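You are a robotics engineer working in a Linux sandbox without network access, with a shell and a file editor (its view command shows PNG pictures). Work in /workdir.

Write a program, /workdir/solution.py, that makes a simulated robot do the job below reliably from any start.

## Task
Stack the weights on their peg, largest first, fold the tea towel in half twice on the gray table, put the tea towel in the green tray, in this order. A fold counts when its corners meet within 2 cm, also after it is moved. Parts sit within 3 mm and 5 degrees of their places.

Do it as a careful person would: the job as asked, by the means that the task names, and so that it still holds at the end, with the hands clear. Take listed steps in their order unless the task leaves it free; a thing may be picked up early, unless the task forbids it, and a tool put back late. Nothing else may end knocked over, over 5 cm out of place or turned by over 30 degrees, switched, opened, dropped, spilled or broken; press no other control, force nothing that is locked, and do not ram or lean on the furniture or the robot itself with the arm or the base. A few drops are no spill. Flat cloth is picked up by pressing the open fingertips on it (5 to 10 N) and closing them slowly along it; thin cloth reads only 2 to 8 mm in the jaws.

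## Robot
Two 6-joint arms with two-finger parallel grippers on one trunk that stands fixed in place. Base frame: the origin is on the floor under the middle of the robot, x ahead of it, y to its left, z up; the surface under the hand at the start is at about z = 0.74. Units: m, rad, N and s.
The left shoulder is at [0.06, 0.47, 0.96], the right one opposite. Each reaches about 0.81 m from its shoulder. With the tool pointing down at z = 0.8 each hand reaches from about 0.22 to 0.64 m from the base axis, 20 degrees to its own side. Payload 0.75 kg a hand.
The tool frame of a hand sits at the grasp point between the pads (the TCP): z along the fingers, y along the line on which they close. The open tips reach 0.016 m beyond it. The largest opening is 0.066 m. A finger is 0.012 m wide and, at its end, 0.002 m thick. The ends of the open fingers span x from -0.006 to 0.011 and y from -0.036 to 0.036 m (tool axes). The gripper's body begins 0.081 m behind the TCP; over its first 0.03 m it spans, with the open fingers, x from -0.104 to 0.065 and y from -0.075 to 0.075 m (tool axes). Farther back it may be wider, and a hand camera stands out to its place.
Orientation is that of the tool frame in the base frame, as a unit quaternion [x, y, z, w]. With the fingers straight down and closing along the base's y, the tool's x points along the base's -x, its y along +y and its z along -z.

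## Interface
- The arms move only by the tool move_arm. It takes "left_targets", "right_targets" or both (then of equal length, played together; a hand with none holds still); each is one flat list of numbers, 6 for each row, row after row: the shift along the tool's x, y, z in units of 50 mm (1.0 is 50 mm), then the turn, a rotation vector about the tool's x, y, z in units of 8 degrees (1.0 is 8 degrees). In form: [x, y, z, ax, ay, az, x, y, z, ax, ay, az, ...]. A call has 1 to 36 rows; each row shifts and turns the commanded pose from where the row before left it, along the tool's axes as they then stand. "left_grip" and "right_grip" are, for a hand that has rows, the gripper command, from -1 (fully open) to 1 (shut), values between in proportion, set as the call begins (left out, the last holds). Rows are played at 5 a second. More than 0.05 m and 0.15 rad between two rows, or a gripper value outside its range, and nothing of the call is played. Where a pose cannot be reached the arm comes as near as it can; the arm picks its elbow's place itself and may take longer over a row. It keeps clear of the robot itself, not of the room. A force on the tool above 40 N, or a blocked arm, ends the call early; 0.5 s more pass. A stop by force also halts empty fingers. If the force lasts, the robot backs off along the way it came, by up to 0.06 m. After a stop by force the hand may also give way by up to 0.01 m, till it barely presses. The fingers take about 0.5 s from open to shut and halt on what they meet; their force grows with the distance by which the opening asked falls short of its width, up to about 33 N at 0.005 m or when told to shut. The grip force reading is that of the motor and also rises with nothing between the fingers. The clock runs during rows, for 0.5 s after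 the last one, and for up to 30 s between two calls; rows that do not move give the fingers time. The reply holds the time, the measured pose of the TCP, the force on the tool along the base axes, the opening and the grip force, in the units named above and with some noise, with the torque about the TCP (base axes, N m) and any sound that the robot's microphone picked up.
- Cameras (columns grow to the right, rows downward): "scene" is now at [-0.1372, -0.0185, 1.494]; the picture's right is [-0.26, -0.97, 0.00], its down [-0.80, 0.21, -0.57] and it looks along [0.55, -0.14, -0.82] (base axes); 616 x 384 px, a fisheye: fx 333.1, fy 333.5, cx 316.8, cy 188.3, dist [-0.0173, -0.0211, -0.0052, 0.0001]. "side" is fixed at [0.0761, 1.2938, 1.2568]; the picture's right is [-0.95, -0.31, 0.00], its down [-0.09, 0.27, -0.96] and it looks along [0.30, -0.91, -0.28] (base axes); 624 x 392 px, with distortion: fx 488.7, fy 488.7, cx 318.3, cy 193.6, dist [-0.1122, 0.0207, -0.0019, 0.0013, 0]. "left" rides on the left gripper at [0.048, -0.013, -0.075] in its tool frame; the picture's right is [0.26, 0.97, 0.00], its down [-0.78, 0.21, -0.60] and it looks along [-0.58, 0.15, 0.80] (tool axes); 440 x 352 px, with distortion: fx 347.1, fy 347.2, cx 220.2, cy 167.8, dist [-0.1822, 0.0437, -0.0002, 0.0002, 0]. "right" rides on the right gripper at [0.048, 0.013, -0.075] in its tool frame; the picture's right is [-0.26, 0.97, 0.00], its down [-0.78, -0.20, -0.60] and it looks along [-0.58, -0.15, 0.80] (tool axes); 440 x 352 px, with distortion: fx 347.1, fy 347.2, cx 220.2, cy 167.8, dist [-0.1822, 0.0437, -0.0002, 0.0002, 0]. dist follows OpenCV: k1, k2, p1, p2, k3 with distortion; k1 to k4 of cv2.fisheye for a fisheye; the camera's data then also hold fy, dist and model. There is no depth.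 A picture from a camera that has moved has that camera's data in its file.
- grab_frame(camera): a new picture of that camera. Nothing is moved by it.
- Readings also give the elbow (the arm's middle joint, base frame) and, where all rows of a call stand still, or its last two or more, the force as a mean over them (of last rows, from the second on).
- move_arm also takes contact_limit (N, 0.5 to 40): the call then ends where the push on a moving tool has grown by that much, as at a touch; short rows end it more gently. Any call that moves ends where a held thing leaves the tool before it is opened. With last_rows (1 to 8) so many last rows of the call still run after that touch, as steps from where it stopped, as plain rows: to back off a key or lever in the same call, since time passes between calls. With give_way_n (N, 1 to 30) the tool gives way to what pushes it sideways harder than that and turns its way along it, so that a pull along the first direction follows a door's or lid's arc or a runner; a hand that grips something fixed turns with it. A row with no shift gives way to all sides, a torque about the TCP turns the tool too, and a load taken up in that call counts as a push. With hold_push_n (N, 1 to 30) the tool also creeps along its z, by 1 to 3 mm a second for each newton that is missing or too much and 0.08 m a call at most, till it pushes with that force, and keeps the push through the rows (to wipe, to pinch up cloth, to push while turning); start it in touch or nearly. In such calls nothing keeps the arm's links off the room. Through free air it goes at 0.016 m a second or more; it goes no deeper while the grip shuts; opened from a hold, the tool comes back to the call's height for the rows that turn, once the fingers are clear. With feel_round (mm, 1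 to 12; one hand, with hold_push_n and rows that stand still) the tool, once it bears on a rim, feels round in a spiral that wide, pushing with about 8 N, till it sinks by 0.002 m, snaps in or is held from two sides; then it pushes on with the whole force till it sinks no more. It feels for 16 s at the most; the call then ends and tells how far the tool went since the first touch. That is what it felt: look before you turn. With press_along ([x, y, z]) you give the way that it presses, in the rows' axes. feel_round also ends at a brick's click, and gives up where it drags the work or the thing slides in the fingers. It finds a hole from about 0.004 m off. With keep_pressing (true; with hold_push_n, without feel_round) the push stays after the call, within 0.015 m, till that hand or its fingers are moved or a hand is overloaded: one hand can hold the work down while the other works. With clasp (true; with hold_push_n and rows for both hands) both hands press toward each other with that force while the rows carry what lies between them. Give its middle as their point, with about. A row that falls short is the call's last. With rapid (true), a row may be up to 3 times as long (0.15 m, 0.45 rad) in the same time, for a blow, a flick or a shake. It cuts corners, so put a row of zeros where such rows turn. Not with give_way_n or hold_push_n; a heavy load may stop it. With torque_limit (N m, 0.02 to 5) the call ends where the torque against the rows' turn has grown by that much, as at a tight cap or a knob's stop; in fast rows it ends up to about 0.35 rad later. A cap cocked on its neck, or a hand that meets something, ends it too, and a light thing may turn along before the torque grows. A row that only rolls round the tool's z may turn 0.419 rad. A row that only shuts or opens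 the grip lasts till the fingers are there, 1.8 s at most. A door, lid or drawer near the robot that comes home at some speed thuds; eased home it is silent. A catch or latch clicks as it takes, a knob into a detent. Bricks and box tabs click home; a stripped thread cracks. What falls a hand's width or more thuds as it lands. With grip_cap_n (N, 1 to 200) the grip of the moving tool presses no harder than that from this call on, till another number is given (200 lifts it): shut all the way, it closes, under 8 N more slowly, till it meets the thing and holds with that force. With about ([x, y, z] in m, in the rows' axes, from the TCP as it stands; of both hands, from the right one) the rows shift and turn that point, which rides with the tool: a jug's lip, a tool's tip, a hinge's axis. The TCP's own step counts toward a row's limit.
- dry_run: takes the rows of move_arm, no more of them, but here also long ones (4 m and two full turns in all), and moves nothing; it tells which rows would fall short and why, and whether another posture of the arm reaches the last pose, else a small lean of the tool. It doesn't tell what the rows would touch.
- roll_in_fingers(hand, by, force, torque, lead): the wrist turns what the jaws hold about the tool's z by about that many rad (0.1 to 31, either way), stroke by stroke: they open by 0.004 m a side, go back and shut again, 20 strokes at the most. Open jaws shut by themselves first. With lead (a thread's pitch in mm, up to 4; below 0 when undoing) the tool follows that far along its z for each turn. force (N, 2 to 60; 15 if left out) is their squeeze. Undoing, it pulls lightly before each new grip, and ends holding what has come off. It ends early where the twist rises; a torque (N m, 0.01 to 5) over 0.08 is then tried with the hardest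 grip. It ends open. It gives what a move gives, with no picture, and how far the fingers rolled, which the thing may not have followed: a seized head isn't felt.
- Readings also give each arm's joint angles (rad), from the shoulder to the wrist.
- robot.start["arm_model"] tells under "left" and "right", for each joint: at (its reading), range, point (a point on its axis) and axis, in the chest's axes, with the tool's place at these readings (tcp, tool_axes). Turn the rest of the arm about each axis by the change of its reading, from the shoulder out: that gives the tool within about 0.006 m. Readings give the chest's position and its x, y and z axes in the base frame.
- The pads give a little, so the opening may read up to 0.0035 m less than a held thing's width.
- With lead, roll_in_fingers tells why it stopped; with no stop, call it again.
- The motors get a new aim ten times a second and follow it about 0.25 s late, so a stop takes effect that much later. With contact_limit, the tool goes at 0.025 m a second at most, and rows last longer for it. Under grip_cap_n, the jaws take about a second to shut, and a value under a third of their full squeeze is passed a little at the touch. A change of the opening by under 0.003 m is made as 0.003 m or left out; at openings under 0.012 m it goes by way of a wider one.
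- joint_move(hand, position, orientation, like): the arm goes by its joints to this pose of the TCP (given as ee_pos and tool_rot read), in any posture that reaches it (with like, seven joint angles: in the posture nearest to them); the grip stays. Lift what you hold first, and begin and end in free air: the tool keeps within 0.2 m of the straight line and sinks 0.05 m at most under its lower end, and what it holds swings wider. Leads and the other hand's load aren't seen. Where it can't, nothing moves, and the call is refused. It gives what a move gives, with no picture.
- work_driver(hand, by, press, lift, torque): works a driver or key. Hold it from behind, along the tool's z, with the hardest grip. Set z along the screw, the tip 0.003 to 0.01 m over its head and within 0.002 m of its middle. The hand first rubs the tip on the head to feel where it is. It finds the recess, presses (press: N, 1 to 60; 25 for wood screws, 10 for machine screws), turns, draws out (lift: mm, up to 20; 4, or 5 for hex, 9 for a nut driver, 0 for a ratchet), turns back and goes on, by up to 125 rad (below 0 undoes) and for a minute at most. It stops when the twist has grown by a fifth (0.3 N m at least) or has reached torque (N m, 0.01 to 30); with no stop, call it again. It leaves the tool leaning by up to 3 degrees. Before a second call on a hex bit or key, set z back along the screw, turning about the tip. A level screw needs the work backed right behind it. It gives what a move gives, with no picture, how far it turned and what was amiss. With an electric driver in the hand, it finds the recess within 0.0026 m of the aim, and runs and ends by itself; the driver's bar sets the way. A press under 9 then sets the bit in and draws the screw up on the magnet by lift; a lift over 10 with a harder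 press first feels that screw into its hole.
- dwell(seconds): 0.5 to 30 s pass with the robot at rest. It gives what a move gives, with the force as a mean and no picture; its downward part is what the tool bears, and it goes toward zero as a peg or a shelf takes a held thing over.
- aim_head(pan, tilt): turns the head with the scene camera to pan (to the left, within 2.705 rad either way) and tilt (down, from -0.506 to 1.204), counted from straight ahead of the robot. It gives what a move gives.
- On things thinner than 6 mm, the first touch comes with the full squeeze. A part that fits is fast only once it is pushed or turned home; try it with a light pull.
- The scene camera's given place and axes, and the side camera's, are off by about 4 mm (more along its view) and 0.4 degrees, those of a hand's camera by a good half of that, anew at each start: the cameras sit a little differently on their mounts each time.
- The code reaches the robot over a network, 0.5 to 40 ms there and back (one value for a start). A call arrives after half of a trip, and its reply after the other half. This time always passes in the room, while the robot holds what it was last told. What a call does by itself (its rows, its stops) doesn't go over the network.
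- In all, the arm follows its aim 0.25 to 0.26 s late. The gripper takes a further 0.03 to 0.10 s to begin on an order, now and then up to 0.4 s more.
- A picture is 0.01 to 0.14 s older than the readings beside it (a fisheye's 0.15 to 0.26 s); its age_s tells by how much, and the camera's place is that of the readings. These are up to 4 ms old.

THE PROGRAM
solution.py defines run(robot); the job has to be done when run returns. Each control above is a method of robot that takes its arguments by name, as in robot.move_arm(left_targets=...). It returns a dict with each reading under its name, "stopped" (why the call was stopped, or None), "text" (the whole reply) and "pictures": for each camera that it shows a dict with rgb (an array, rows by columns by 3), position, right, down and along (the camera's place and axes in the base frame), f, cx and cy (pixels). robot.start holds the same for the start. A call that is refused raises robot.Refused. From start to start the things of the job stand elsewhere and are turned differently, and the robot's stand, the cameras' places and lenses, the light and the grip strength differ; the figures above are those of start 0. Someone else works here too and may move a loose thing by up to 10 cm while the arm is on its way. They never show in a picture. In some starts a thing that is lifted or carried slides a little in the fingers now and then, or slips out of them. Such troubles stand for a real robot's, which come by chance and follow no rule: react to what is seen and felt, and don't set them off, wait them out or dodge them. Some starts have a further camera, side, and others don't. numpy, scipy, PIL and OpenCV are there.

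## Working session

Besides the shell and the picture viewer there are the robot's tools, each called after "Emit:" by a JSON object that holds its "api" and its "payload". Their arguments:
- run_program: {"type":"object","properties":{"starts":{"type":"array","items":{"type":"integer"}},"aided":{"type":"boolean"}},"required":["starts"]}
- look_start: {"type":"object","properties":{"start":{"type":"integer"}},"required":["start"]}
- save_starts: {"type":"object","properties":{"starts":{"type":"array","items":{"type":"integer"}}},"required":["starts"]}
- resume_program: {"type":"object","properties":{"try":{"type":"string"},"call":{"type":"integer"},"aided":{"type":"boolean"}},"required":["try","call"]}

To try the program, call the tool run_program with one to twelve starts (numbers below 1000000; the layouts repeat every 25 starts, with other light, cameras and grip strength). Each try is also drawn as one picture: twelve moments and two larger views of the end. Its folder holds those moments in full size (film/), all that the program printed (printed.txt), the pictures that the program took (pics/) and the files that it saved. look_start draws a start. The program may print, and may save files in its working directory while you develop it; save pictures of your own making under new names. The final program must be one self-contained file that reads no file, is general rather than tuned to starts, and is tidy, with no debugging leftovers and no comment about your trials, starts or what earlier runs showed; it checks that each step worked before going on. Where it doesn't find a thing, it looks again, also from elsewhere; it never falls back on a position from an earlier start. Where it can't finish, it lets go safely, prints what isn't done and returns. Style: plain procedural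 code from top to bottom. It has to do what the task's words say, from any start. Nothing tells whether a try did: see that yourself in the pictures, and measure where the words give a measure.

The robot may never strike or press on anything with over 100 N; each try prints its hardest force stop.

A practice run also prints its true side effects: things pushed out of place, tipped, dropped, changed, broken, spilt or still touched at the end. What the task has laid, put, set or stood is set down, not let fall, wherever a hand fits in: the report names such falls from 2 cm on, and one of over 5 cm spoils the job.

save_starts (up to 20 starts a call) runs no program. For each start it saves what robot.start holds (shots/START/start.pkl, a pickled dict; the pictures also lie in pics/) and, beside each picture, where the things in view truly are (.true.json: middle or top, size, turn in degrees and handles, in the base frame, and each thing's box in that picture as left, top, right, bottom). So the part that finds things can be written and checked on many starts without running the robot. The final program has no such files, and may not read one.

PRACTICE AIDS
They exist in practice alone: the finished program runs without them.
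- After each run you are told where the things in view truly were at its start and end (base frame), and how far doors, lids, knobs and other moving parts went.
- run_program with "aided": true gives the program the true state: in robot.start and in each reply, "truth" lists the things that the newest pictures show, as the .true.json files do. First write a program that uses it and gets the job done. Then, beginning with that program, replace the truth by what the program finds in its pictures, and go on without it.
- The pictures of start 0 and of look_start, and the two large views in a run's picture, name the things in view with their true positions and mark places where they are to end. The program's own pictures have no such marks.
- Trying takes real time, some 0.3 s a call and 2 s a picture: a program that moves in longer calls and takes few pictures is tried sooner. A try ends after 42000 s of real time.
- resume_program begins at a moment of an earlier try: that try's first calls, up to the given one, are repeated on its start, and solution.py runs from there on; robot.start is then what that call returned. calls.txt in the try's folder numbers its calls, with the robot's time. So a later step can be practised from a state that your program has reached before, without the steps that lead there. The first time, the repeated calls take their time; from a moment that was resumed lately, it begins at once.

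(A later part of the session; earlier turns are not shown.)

```bash
cd /workdir && ls && wc -l src/* && cat src/60_towel*
```

```text
bak
dev
exp
final_046.py
final_050.py
pics
runs
shots
solution.py
src
src_033
src_037
src_045
src_046
src_049
src_050
src_051
start0
view
   54 src/10_head.py
  213 src/20_geom.py
  154 src/30_motion.py
  132 src/35_scene.py
   27 src/36_stripes.py
  215 src/40_calib.py
  137 src/45_solids.py
  341 src/50_weights.py
  400 src/60_towel.py
   27 src/70_main.py
 1700 total
# ---------------------------------------------------------------- holding cloth

def holds_cloth(arm):
    return 0.0008 < arm["width"] < 0.012


def press_down(robot, arms, push):
    """Lower the fingertips till each hand pushes with about that force."""
    stiffness = np.array([43, 265, 227, 78, 37, 10.0])
    for attempt in range(5):
        plans = []
        for arm in arms:
            lack = push - (arm["force"][2] if attempt else 2.0)
            if abs(lack) > 2.5:
                aim = inverse(arm, arm["aim"], arm["q"])
                step = forward(arm, arm["q"])[1][:3].T @ (-min(lack, 12) * UP) / stiffness
                plans.append((arm, [forward(arm, aim + part * step)[0] for part in (0.35, 0.7, 1.0)]))
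        if not plans:
            break
        demand(play(robot, plans))


def feel_down(robot, arm):
    """Lower the hand in small steps till it touches something."""
    limit = max(arm["force"][2], 2.0) + 6.0
    for _ in range(8):
        demand(play(robot, [(arm, [shifted(arm["aim"], -depth * UP) for depth in (0.002, 0.004)])]))
        if arm["force"][2] > limit:
            break


def close_slowly(robot, arms, widths):
    """Close the jaws step by step. Returns whether nothing slipped on the way."""
    aims, smooth = [(arm, [arm["aim"]]) for arm in arms], True
    for width in widths:
        if play(robot, aims, [width] * len(arms), grip_cap_n=30):
            play(robot, aims, [width] * len(arms))
            smooth = False
    return smooth


def drag_cloth(robot, arm, point, shift, yaw):
    """Press the open fingertips on the cloth and slide it over the table."""
    pose = leaned_out(arm, on_table(point), attitude(yaw), np.cross(UP, heading(yaw)), 0.02)
    go(robot, arm, shifted(pose, 0.17 * UP), shifted(pose, 0.04 * UP), width=0.05)
    go(robot, arm, shifted(pose, 0.008 * UP), speed=0.06)
    press_down(robot, [arm], 9)
    play(robot, [(arm, [shifted(arm["aim"], part * shift) for part in np.linspace(0.1, 1, 10)])])
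    go(robot, arm, shifted(arm["pose"], 0.04 * UP), speed=0.06)
    park(robot, [arm])


def rolled(out, roll, lean=0.0):
    """Tool axes that close along `out`, with the hand tipped over that way by `roll` and the fingers leaning ahead."""
    return turn(roll * np.cross(UP, out)) @ attitude(bearing(np.cross(UP, out)), lean)


# ---------------------------------------------------------------- folding the towel

def flat_towel_crossings(picture):
    """The crossings of the stripes as [left, right] of [near, far], or None."""
    towel = find_flat_towel(picture)
    if towel is None:
        return None
    along = towel["axes"][0] * np.sign(towel["axes"][0][1])
    across = np.cross(along, UP)
    found = [find_crossing(picture, towel["middle"] + side * (TOWEL_LENGTH / 2 - STRIPE_INSET) * along
                           + far * (TOWEL_WIDTH / 2 - STRIPE_INSET) * across, along, across)
             for side in (1, -1) for far in (-1, 1)]
    hidden = [k for k, place in enumerate(found) if place is None]
    if len(hidden) > 1:
        return None
    for k in hidden:
        found[k] = found[k ^ 1] + found[k ^ 2] - found[k ^ 3]
    return np.reshape(found, (2, 2, 3))


def pinch_middle_line(robot, arms, head, stack):
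    """Pinch the flat towel at both ends of its long middle line. Returns the picture taken beforehand."""
    for push, opening in ((13, 0.041), (14, 0.043), (15, 0.044), (16, 0.045), (17, 0.046), (18, 0.047)):
        park(robot, arms)
        picture = scene_picture(robot, head)
        crossings = flat_towel_crossings(picture)
        if crossings is None:
            look_aside(robot, picture)
            continue
        along = unit(crossings[0].mean(0) - crossings[1].mean(0))
        across = np.cross(along, UP)
        rucks = CROSSING_SPAN - (crossings[:, 1] - crossings[:, 0]) @ across
        print('rucks', mm(rucks))  #D
        if rucks.max() > 0.011:
            k = rucks.argmax()
            drag_cloth(robot, arms[k], crossings[k, 0], -(rucks[k] + 0.012) * across, bearing(across))
            continue
        grasps = []
        for arm, ends, side, inset, lean in zip(arms, crossings, (1, -1), (PINCH_INSET - 0.0015, PINCH_INSET), (0.2, 0.5)):
            point = on_table(ends.mean(0) + 0.002 * across + side * (STRIPE_INSET - inset) * along)
            poses = [leaned_out(arm, point, attitude(bearing(-side * along), lean - less), across, 0.02)
                     for less in np.arange(0, 0.55, 0.1)]
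            grasps.append((arm, max(poses, key=lambda pose: min(hand_gap(pose, opening, stack), 0.01))))
            print('gaps', mm([hand_gap(pose, opening, stack) for pose in poses]))  #D
        report(robot, arms, 'flat', [carry(pose, FINGERTIPS) for _, pose in grasps])  #D
        demand(travel(robot, [(arm, [shifted(pose, 0.17 * UP), shifted(pose, 0.06 * UP)]) for arm, pose in grasps],
                      widths=[opening] * 2))
        check = scene_picture(robot, head)
        if all(find_crossing(check, place, along, across, 0.005) is None for place in crossings[:, 0]):
            continue
        demand(travel(robot, [(arm, [shifted(pose, 0.006 * UP)]) for arm, pose in grasps], speed=0.08))
        press_down(robot, arms, push)
        smooth = close_slowly(robot, arms, [*np.linspace(opening, 0.014, 4)[1:], 0.0])
        report(robot, arms, 'pinch')  #D
        if smooth and all(holds_cloth(arm) for arm in arms):
            return picture
        set_jaws(robot, arms, opening)
    raise Trouble("could not pinch the flat towel")


def fold_lengthwise(robot, arms, corner):
    """Lift the towel by its middle line and lay it down doubled, with its open right corners at the given place."""
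    left, right = (fingertips(arm) for arm in arms)
    square = turn(np.cross(unit(left - right), LEFT)[2] * UP)
    starts = [corner - 0.04 * AHEAD + (PINCH_INSET + span) * LEFT for span in (np.linalg.norm(left - right), 0.0)]
    holds = [(arm, on_table(fingertips(arm)), start, square @ arm["pose"][:3, :3]) for arm, start in zip(arms, starts)]
    demand(travel(robot, [(arm, [leaned_out(arm, here + lift, axes, AHEAD) for lift in ([0, 0, 0.12], [-0.02, 0, 0.2])])
                          for arm, here, _, axes in holds], speed=0.1))
    demand(travel(robot, [(arm, [leaned_out(arm, start + [-0.015, 0, 0.2], axes)]) for arm, _, start, axes in holds],
                  speed=0.12, rest=2))
    report(robot, arms, 'hang', [fingertips(arm) for arm in arms])  #D
    slope = [[-0.015, 0, 0.157], [0.01, 0, 0.14], [0.058, 0, 0.13], [0.16, 0, 0.027], [0.178, 0, 0.013]]
    demand(travel(robot, [(arm, [leaned_out(arm, start + step, axes, AHEAD) for step in slope])
                          for arm, _, start, axes in holds], speed=0.1))
    report(robot, arms, 'fold1')  #D
    if not all(holds_cloth(arm) for arm in arms):
        raise Trouble("the towel slipped from the fingers during the first fold")


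def take_right_end(robot, arms, corner):
    """Stand the strip's right end on edge; the left hand holds it up while the right slides down to clamp both layers."""
    left, right = arms
    hinge = unit(corner - on_table(fingertips(left)))
    upward, inward, _ = turn(hinge * 1.5).T
    normal = np.cross(inward, upward)
    foot = corner + 0.006 * UP
    lying, standing = right["pose"], frame(foot, pointing(0.81 * inward - 0.58 * upward, -normal))
    go(robot, right, *[tips_at(foot + turn(hinge * 1.5 * part) @ [0.145, PINCH_INSET, 0], between(lying, standing, part)[:3, :3])
                       for part in (0.25, 0.5, 0.75, 1.0)], speed=0.1)
    set_jaws(robot, [left], OPENING, rows=1)
    crease, fingers = foot + 0.045 * inward + 0.133 * upward, -0.64 * inward - 0.76 * upward
    clamp = leaned_out(left, crease, pointing(fingers, normal), unit(np.cross(fingers, crease - left["shoulder"])), 0.0)
    back = -clamp[:3, 2]
    go(robot, left, shifted(left["pose"], 0.12 * UP), shifted(clamp, 0.07 * back + 0.03 * UP),
       shifted(clamp, 0.05 * back), speed=0.15)
    go(robot, left, shifted(clamp, -0.003 * inward), speed=0.08)
    close_slowly(robot, [left], [0.02, 0.0])
    if not holds_cloth(left):
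        raise Trouble("the left hand missed the towel's crease")
    level = frame(foot, pointing(np.cos(END_LEAN) * inward + np.sin(END_LEAN) * upward, -normal))

    def astride(depth, height, part=1.0):
        return tips_at(foot + depth * inward + height * upward + 0.004 * normal, between(standing, level, part)[:3, :3])

    for depth, least in ((0.034, 0.0019), (0.047, 0.0019), (0.057, 0.0018), (0.047, 0.0017)):
        set_jaws(robot, [right], 0.055, rows=1)
        report(robot, arms, 'r-open')  #D
        go(robot, right, astride(depth - 0.003, 0.122, 0.6), astride(depth, 0.102), speed=0.07)
        set_jaws(robot, [right], 0.018, rows=1)
        report(robot, arms, 'r-mid')  #D
        go(robot, right, astride(END_DEPTH, END_HOLD), speed=0.05)
        report(robot, arms, 'r-in')  #D
        close_slowly(robot, [right], [0.0, 0.0])
        report(robot, arms, 'r-shut')  #D
        if holds_cloth(right) and right["width"] > least:
            break
        set_jaws(robot, [right], OPENING, rows=1)
        go(robot, right, astride(-0.03, END_HOLD), astride(-0.03, 0.16, 0.5), astride(PINCH_INSET, 0.16, 0.5), speed=0.1)
    else:
        raise Trouble("the right hand missed the towel's end")
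    set_jaws(robot, [left], OPENING, rows=1)
    go(robot, left, shifted(left["pose"], 0.05 * back + 0.03 * UP),
       frame([corner[0] + 0.08, 0.2, TABLE_Z + 0.16], attitude(-np.pi / 2, 0.4)))


def end_offset(picture, arm, across, before):
    """How far the held end's crossing is from its usual place under the fingertips; as before if a drooping corner hides it."""
    usual = fingertips(arm) - 0.0275 * across - 0.011 * UP
    place = find_crossing(picture, usual, UP, across, 0.02)
    return before if place is None or abs((place - usual) @ across) > 0.009 else place - usual


def fold_across(robot, arms, head, target):
    """Draw the strip by its right end till the left corners lie at the target, then lay that end onto them."""
    (left, right), out, offset = arms, -LEFT, np.zeros(3)

    def hold(point, roll=0.0):
        return leaned_out(right, point, rolled(out, roll, END_LEAN))

    def crossing_near(point, height, radius):
        place = find_crossing(scene_picture(robot, head), on_table(point, height), out, np.cross(UP, out), radius)
        if place is None:
            place = find_crossing(hand_picture(robot, left), on_table(point, height), out, np.cross(UP, out), radius)
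        return place

    def over(point, way, height):
        aside = offset @ across
        return hold(on_table(point + (0.03 - aside) * across + (way - 0.45 * aside + 0.8 * offset[2]) * out, height))

    top = on_table(target + END_HOLD * AHEAD + 0.274 * out, 0.24)
    go(robot, right, hold(on_table(fingertips(right) + 0.04 * LEFT + 0.05 * AHEAD, 0.14), 0.9), hold(top, 0.2), speed=0.1)
    for _ in range(4):
        lower = crossing_near(target + 0.04 * AHEAD + 0.02 * out, 0.003, 0.07)
        if lower is None or not holds_cloth(right):
            raise Trouble("lost the towel while drawing it into place")
        lack = (target + 0.034 * out - lower) @ out
        report(robot, arms, 'up')  #D
        if lack < 0.006:
            break
        top = top + lack * out
        go(robot, right, hold(top, 0.2), speed=0.1)
    out = stripe_way(scene_picture(robot, head), lower, out)
    across = np.cross(UP, out)
    go(robot, right, over(lower, 0.206, 0.2), over(lower, 0.148, 0.15), speed=0.1)
    offset = end_offset(hand_picture(robot, left), right, across, offset)
    print('out', mm(out), 'held', mm(offset))  #D
    go(robot, right, over(lower, 0.196, 0.19), over(lower, 0.138, 0.15), over(lower, 0.078, 0.09), speed=0.1, rest=2)
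    picture = hand_picture(robot, left)
    report(robot, arms, 'half')  #D
    offset, moved = end_offset(picture, right, across, offset), crossing_near(lower, 0.003, 0.02)
    lower = lower if moved is None else moved
    seen = find_crossing(picture, lower, out, across, 0.006)
    print('aim', seen is not None and mm(seen - lower), mm(offset))  #D
    aim = lower if seen is None else lower + ((seen - lower) @ across) * across
    go(robot, right, over(aim, 0.025, 0.035), over(aim, 0.01, 0.019), speed=0.06)
    settle(robot, [(right, over(aim, 0.01, 0.019))], within=0.0015, tries=3)
    hand_picture(robot, arms[0])  #D
    report(robot, arms, 'down', [fingertips(right) - carry(over(aim, 0.01, 0.019), FINGERTIPS), right['force'] / 1000])  #D
    set_jaws(robot, [right], OPENING, rows=1)
    go(robot, right, over(aim, 0.01, 0.07), over(aim, 0.1, 0.15), speed=0.1)
    report(robot, arms, 'fold2')  #D
    upper = crossing_near(lower, 0.007, 0.035)
    if upper is None or np.linalg.norm((upper - lower)[:2]) > 0.02:
        raise Trouble("the towel's corners do not meet")
    return upper, out


def fold_towel(robot, arms, head, stand):
    """Fold the towel twice, clear of the tray and the stack. Returns where its stripes cross and the way to its last crease."""
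    picture = pinch_middle_line(robot, arms, head, stack_points(stand, len(WEIGHTS)))
    tray, edge = find_tray(picture), find_table_edge(picture)
    rim = box_points(tray, TRAY_HALF, TRAY_HEIGHT) if tray else np.zeros((0, 3))
    for near in np.arange(0.31, 0.235, -0.01):
        bound = rim[rim[:, 0] < near + 0.18, 1].max(initial=-1.0)
        if bound < -0.34 or near < edge + 0.025:
            break
    end = max(-0.21, bound + 0.01, -0.17 - max(0.0, near - 0.26))
    if stand[0, 3] < near + 0.26:
        end = min(end, stand[1, 3] - 0.07 - TOWEL_LENGTH)
    corner = on_table([max(near, 0.265), end])
    wrist = near + END_HOLD - arms[1]["wrist"] * np.sin(END_LEAN) - arms[1]["shoulder"][0]
    limit = arms[1]["shoulder"][1] + np.sqrt((REACH - 0.008) ** 2 - wrist ** 2) + END_DEPTH
    print('plan', edge, near, bound, end, limit)  #D
    fold_lengthwise(robot, arms, corner)
    take_right_end(robot, arms, corner)
    return fold_across(robot, arms, head, on_table([near, np.clip(bound + 0.36, limit - 0.03, limit)]))


# ---------------------------------------------------------------- into the tray

def take_crease(robot, arm, crease, out, roll, clearance):
    """Slide the lower finger under the crease of the folded towel and close the jaws on all layers."""
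    axes = rolled(out, roll)
    side = np.array([0, -np.sign(axes[2, 1]) / 2, 0])

    def lower_tip_at(depth, height, width=OPENING):
        return frame(on_table(crease - depth * out, height) - axes @ (FINGERTIPS + width * side), axes)

    zigzag = (0.004, 0.01), (0.013, -0.01), (0.021, 0.01), (0.028, -0.01), (0.03, 0.01), (0.03, 0.0)
    go(robot, arm, lower_tip_at(-0.014, 0.1), width=OPENING)
    go(robot, arm, lower_tip_at(-0.014, 0.012), speed=0.1)
    feel_down(robot, arm)
    height = carry(arm["pose"], FINGERTIPS + OPENING * side)[2] - TABLE_Z + clearance
    go(robot, arm, lower_tip_at(-0.014, height), speed=0.05, free=False)
    settle(robot, [(arm, lower_tip_at(-0.014, height))])
    report(robot, [arm], 't-ready', [crease, height * UP])  #D
    for _ in range(3):
        strokes = [shifted(lower_tip_at(depth, height), sway * np.cross(UP, out)) for depth, sway in zigzag]
        if not try_go(robot, arm, *strokes, speed=0.025, free=False, contact_limit=12):
            break
        height += 0.002
        go(robot, arm, shifted(arm["pose"], 0.004 * UP), speed=0.05, free=False)
    report(robot, [arm], 't-in')  #D
    for width, depth, lift in ((0.04, 0.032, 0.012), (0.018, 0.035, 0.022), (0.0, 0.037, 0.03)):
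        pose = lower_tip_at(depth, height + lift, width)
        for _ in range(2):
            if not try_go(robot, arm, pose, width=width, speed=0.05, rest=0, free=False, grip_cap_n=30):
                break
    set_jaws(robot, [arm], 0.0, rows=1)
    report(robot, [arm], 't-shut')  #D
    return holds_cloth(arm)


def trailing(path, way):
    """The direction that a towel, drawn along this path like a trailer, has at each of its points."""
    ways = []
    for start, end in zip(path, path[1:]):
        for _ in range(20):
            way = unit(0.14 * way + (end - start) / 20)
        ways.append(way)
    return ways


def path_into(tray, here, way):
    """Waypoints and the hand's directions by which the towel is drawn over the tray's short side and ends up along the tray."""
    middle, axis = tray["middle"], tray["axis"]
    across, choices = np.cross(UP, axis), []
    for before in (0.135, 0.1, 0.07):
        for swerve in np.arange(-0.06, 0.061, 0.01):
            path = [here, middle - before * axis + swerve * across, middle + 0.02 * axis + 0.6 * swerve * across,
                    middle + CREASE_PLACE * axis]
            ways = trailing(path, way)
            path[-1] = path[-1] + CREASE_PLACE * (ways[-1] @ across + CREASE_STEER / 2) * across
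            cost = max(0.15, abs(ways[-1] @ across)) + abs(swerve) - 0.5 * before + max(0.0, 0.35 - unit(path[1] - here) @ way)
            choices.append((cost, path[1:], [ways[0], *(turn(CREASE_STEER * UP) @ way for way in ways[1:])]))
    return min(choices, key=lambda choice: choice[0])[1:]


def grasp_folded(robot, arms, head, crossing, out):
    """Take the folded towel by its last crease, having drawn it away from the tray if the hand has no room. Returns the tray."""
    (left, right), misses = arms, 0
    for attempt in range(8):
        park(robot, arms)
        picture = scene_picture(robot, head)
        tray, found = find_tray(picture), find_crossing(picture, crossing, out, np.cross(UP, out), 0.12)
        if tray is None or found is None:
            look_aside(robot, picture)
            continue
        crossing, out = found, stripe_way(picture, found, out)
        across = np.cross(UP, out)
        crease = on_table(crossing + 0.036 * across + 0.178 * out)
        rim = box_points(tray, TRAY_HALF, TRAY_HEIGHT) - crease
        room = (rim @ out)[np.abs(rim @ across) < 0.045].min(initial=1.0)
        print('room', room, mm(out))  #D
        if room < 0.12 and attempt < 3:
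            drag_cloth(robot, left, crossing + 0.025 * across, (room - 0.165) * out, bearing(out))
            crossing = crossing + 0.7 * (room - 0.165) * out
            report(robot, arms, 'nudged')  #D
            continue
        held = take_crease(robot, right, crease, out, np.interp(room, [0.075, 0.15], [0.65, 1.0]), 0.001 if misses else 0.003)
        picture = scene_picture(robot, head)
        found = find_crossing(picture, crossing - 0.015 * out, out, across, 0.025)
        shoved = 0.0 if found is None else (crossing - found) @ out
        print('shoved', mm(shoved))  #D
        if held and shoved < 0.008 + 0.003 * misses:
            return find_tray(picture, tray)
        misses += 1
        set_jaws(robot, [right], OPENING, rows=1)
        go(robot, right, shifted(right["pose"], 0.04 * out), speed=0.06)
    raise Trouble("could not grasp the folded towel")


def lies_in_tray(picture, tray):
    """Whether the tray's middle is covered and its rim is bare."""
    tray = find_tray(picture, tray)
    points = box_points(tray, TRAY_HALF - 0.004, TRAY_HEIGHT - 0.004)
    green = sample(greenness(balanced(picture["rgb"])), project(picture, points[None]))[0] > 0.15
    depth = depth_in(tray, TRAY_HALF, points)
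    print('in tray', green[depth < 0.009].mean(), green[depth > 0.05].mean())  #D
    return green[depth < 0.009].mean() > 0.8 and green[depth > 0.05].mean() < 0.3


def put_in_tray(robot, arms, head, crossing, out):
    """Draw the folded towel by its crease over the tray's rim, low and briskly so that its layers keep together."""
    right, tray = arms[1], grasp_folded(robot, arms, head, crossing, out)

    def hold(point, height, way, roll):
        for give in np.arange(0, CREASE_TILT + roll, 0.03):
            axes = turn(min(give, CREASE_TILT) * way) @ rolled(way, min(roll, roll + CREASE_TILT - give))
            if overreach(right, tips_at(on_table(point, height), axes)) < -0.01:
                break
        return leaned_out(right, on_table(point, height), axes)

    here, out = on_table(fingertips(right)), -heading(bearing(right["pose"][:3, 2]))
    (gate, inside, end), ways = path_into(tray, here, out)
    way = ways[2]
    go(robot, right, hold(here + 0.03 * unit(gate - here), 0.06, out, 0.7), hold(gate, 0.065, ways[0], 0.7),
       hold(inside, 0.06, ways[1], 0.7), hold(end - 0.003 * way, 0.05, way, 0.65), speed=0.16)
    report(robot, [right], 't-end', [gate, inside, end, *ways])  #D
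    seen = find_tray(scene_picture(robot, head), tray)
    if np.linalg.norm(seen["middle"] - tray["middle"]) > 0.025:
        lifted, tray, way = hold(end - 0.15 * way, 0.26, way, 0.2), seen, seen["axis"]
        end = tray["middle"] + CREASE_PLACE * way
        slope = (0.2, 0.26), (0.19, 0.21), (0.0, 0.06)
        go(robot, right, lifted, *[hold(end - back * way, height, way, 0.2) for back, height in slope], speed=0.1)
    go(robot, right, hold(end, 0.03, way, 0.3), hold(end, 0.017, way, 0.2), speed=0.08)
    report(robot, [right], 't-down')  #D
    set_jaws(robot, [right], 0.03, rows=1)
    go(robot, right, hold(end + 0.005 * way, 0.035, way, 0.2), hold(end + 0.01 * way, 0.1, way, 0.2), speed=0.08)
    park(robot, arms)
    report(robot, [right], 'tray')  #D
    if not lies_in_tray(scene_picture(robot, head), tray):
        raise Trouble("the towel does not lie within the tray")
```

```bash
cd /workdir && cat src/10_head.py src/36_stripes.py src/70_main.py && cat dev/t_aim.py && ls runs | tail -30
```

```text
"""Stack the ring weights on their peg, fold the tea towel twice and lay it in the green tray.

The arms and cameras are first calibrated on the towel's stripes. The left hand then threads the weights, measuring each
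weight and the peg with its camera. Both hands lift the towel by its middle line for the first fold; the right hand lays
one end onto the other for the second fold and draws the folded towel into the tray.

Poses are 4 x 4 matrices in the base frame unless said otherwise. Units are m, rad, N and s.
"""
import cv2
import numpy as np
from scipy.linalg import block_diag
from scipy.optimize import least_squares
from scipy.spatial.transform import Rotation

AHEAD, LEFT, UP = np.eye(3)
TABLE_Z = 0.74

# The robot; points on the hand are in the tool frame.
JOINTS = [0, 1, 3, 4, 5, 6]
REACH = 0.585
OPENING = 0.066
FINGERTIPS = np.array([0.003, 0.0, 0.016])
FINGER_CORNER = np.array([0.009, 0.033, 0.016])
HAND_OUTLINE = np.array([[-0.104, 0.0, -0.1], [0.065, 0.0, -0.1], [0.0, -0.075, -0.1], [0.0, 0.075, -0.1]])
TRUNK_FRONT = 0.178
BEARING_FORCE = 14
HEAD_TILT = 0.88

# The weights, largest first, their stand and the board under it. Hues are (middle, spread) in degrees.
WEIGHTS = ["blue", "orange", "purple", "yellow", "red"]
RADIUS = dict(blue=0.029, orange=0.0255, purple=0.022, yellow=0.0185, red=0.015, stand=0.04)
HUE = dict(blue=(222, 15), orange=(24, 8), purple=(264, 17), yellow=(52, 9), red=(2, 12), stand=(26, 8))
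THICKNESS, BORE = 0.014, 0.006
BASE_HEIGHT, PEG_TOP, PEG_RADIUS = 0.012, 0.092, 0.005
WEIGHT_HOLD = np.array([0.003, 0.0, 0.0113])
LEAN_ALLOWANCE = 0.005
SAFE_HEIGHT = 0.14
BOARD_HALF = np.array([0.15, 0.095])
BOARD_HEIGHT = 0.009

# The towel, its double stripes, and how it is held for the first fold, for the second, and on its way into the tray.
TOWEL_LENGTH, TOWEL_WIDTH = 0.443, 0.316
STRIPE, STRIPE_INSET, CROSSING_SPAN = 0.0067, 0.043, 0.2365
PINCH_INSET = 0.0145
END_HOLD, END_DEPTH, END_LEAN = 0.07, 0.029, -0.2
CREASE_PLACE, CREASE_TILT, CREASE_STEER = 0.073, 0.33, -0.16

# The tray.
TRAY_HALF = np.array([0.135, 0.115])
TRAY_HEIGHT = 0.03


class Trouble(Exception):
    """A step of the job could not be done."""
def find_crossing(picture, near, along, across, radius=0.045):
    """The middle of the crossing of the double stripes that lies near a point, in the plane of two directions; or None."""
    steps = np.arange(-radius - 0.022, radius + 0.022, 0.001)
    grid = near + steps[:, None, None] * along + steps[None, :, None] * across
    green = np.clip((greenness(balanced(picture["rgb"])) - 0.04) / 0.27, 0, 1) * ~finger_mask(picture)
    green = sample(green.astype(np.float32), project(picture, grid))
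    u, v = np.mgrid[-22:23, -22:23]
    score = np.linalg.norm(grid - near, axis=2) < radius
    for middle in (0, np.pi / 2):
        best = 0
        for angle in middle + np.linspace(-0.5, 0.5, 11):
            band = np.abs(u * np.cos(angle) + v * np.sin(angle)) * 0.001 / STRIPE
            stripes, window = np.exp(-2 * (band - 1) ** 2) + np.exp(-2 * (band + 1) ** 2), np.hypot(u, v) < 22.5
            kernel = window * (stripes - stripes[window].mean())
            best = np.maximum(best, cv2.filter2D(green, -1, kernel / kernel[kernel > 0].sum()))
        score = score * np.sqrt(best)
    peak = np.unravel_index(score.argmax(), score.shape)
    print('crossing', score[peak].round(2), (grid[peak] * 1000).round(1), ((grid[peak] - near) * 1000).round(1))  #D
    return grid[peak] if score[peak] > 0.17 else None


def stripe_way(picture, crossing, way):
    """The level direction, near a given one, in which a double stripe runs from a crossing."""
    ways = np.array([turn(angle * UP) @ way for angle in np.arange(-0.4, 0.4, 0.005)])
    lines, aside = crossing + ways[:, None] * np.arange(0.03, 0.12, 0.002)[:, None], STRIPE * np.cross(UP, way)
    green = greenness(balanced(picture["rgb"]))
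    return ways[sum(sample(green, project(picture, lines + side * aside)) for side in (1, -1)).sum(1).argmax()]
# ---------------------------------------------------------------- the job

def let_go(robot, arms):
    """Set down whatever the hands hold and take them away."""
    for arm in arms:
        if arm["squeeze"] > 3 and arm["width"] > 0.0008:
            ease_down(robot, arm, shifted(arm["pose"], on_table(fingertips(arm), 0.01) - fingertips(arm)))
            set_jaws(robot, [arm], min(OPENING, arm["width"] + 0.02))
    park(robot, arms)


def run(robot):
    arms = [make_arm(robot, hand) for hand in ("left", "right")]
    undone = ["stacking the weights", "folding the tea towel", "putting the tea towel in the tray"]
    try:
        head = calibrate(robot, arms)
        note('cal', arms=arms, head=head)  #D
        stand = stack_weights(robot, arms[0], head)
        note('stand', stand=stand)  #D
        undone.pop(0)
        crossing, out = fold_towel(robot, arms, head, stand)
        undone.pop(0)
        put_in_tray(robot, arms, head, crossing, out)
        print("The weights are stacked and the folded tea towel lies in the tray.")
    except (Trouble, robot.Refused, ValueError, cv2.error) as trouble:
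        print(f"Not done: {', '.join(undone)} ({trouble}).")
        let_go(robot, arms)
import re,glob,sys,json
import numpy as np
np.set_printoptions(suppress=True,linewidth=200,precision=2)
R=[]
for f in sorted(sum((glob.glob(f'/workdir/runs/{r}_start*/out.txt') for r in sys.argv[1].split(',')),[])):
    s=open(f).read(); src=open(f.replace('out.txt','solution.py')).read()
    a=re.search(r'\] aim (\S+) (\S+)',s); e=re.search(r'\*\* fold2 pairs (\S+) e (\S+)',s); o=re.search(r'\] out (\S+) held (\S+)',s); t=re.search(r'\*\* tray pairs (\S+) e (\S+) spread (\d+)',s); d=re.search(r'\*\* down .* (\S+)$',s,re.M)
    if not(a and e and t) or a[1]=='False': print(f[14:-8],'skip',a and a[1]); continue
    aim,off,E,out,off1,ET=map(lambda x:np.array(json.loads(x),float),(a[1],a[2],e[2],o[1],o[2],t[2])); out/=1000; ac=np.cross([0,0,1],out)
    P=np.array(json.loads(e[1])); miss=np.array(json.loads(d[1]))[0]
    way=re.findall(r'over\(aim, ([-\d.]+), 0.01\d\)',src)
    R.append((f[14:-8],way,aim@out,aim@ac,off[2],off@ac,off1[2],off1@ac,miss@out,out[0]*10,-E@out,-E@ac,P[1]@out))
    print(R[-1][0],way[:1],np.array(R[-1][2:]),t[3])
import pickle; pickle.dump(R,open('/tmp/aim.pkl','wb'))
050_start205
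050_start206
050_start207
050_start208
050_start209
050_start210
051_start157
051_start205
051_start208
051_start211
051_start212
051_start213
051_start214
051_start215
051_start216
051_start217
051_start218
051_start219
052_start208
052_start213
052_start216
052_start220
052_start221
052_start222
052_start223
052_start224
052_start225
052_start226
052_start227
052_start228
```

```bash
cd /workdir && for d in runs/05[12]_* runs/04[89]_*; do echo -n "$d: "; grep -h -E "^(out|aim) " $d/printed.txt | tr '\n' ' '; echo; done
```

```text
runs/051_start157: 
runs/051_start205: 
runs/051_start208: 
runs/051_start211: 
runs/051_start212: 
runs/051_start213: 
runs/051_start214: 
runs/051_start215: 
runs/051_start216: 
runs/051_start217: 
runs/051_start218: 
runs/051_start219: 
runs/052_start208: 
runs/052_start213: 
runs/052_start216: 
runs/052_start220: 
runs/052_start221: 
runs/052_start222: 
runs/052_start223: 
runs/052_start224: 
runs/052_start225: 
runs/052_start226: 
runs/052_start227: 
runs/052_start228: 
runs/048_start150: 
runs/048_start152: 
runs/048_start153: 
runs/048_start154: 
runs/048_start155: 
runs/048_start156: 
runs/048_start157: 
runs/048_start160: 
runs/048_start162: 
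runs/048_start183: 
runs/048_start184: 
runs/048_start190: 
runs/049_start157: 
runs/049_start163: 
runs/049_start164: 
runs/049_start166: 
runs/049_start167: 
runs/049_start168: 
runs/049_start170: 
runs/049_start171: 
runs/049_start172: 
runs/049_start182: 
runs/049_start185: 
runs/049_start199: 
```

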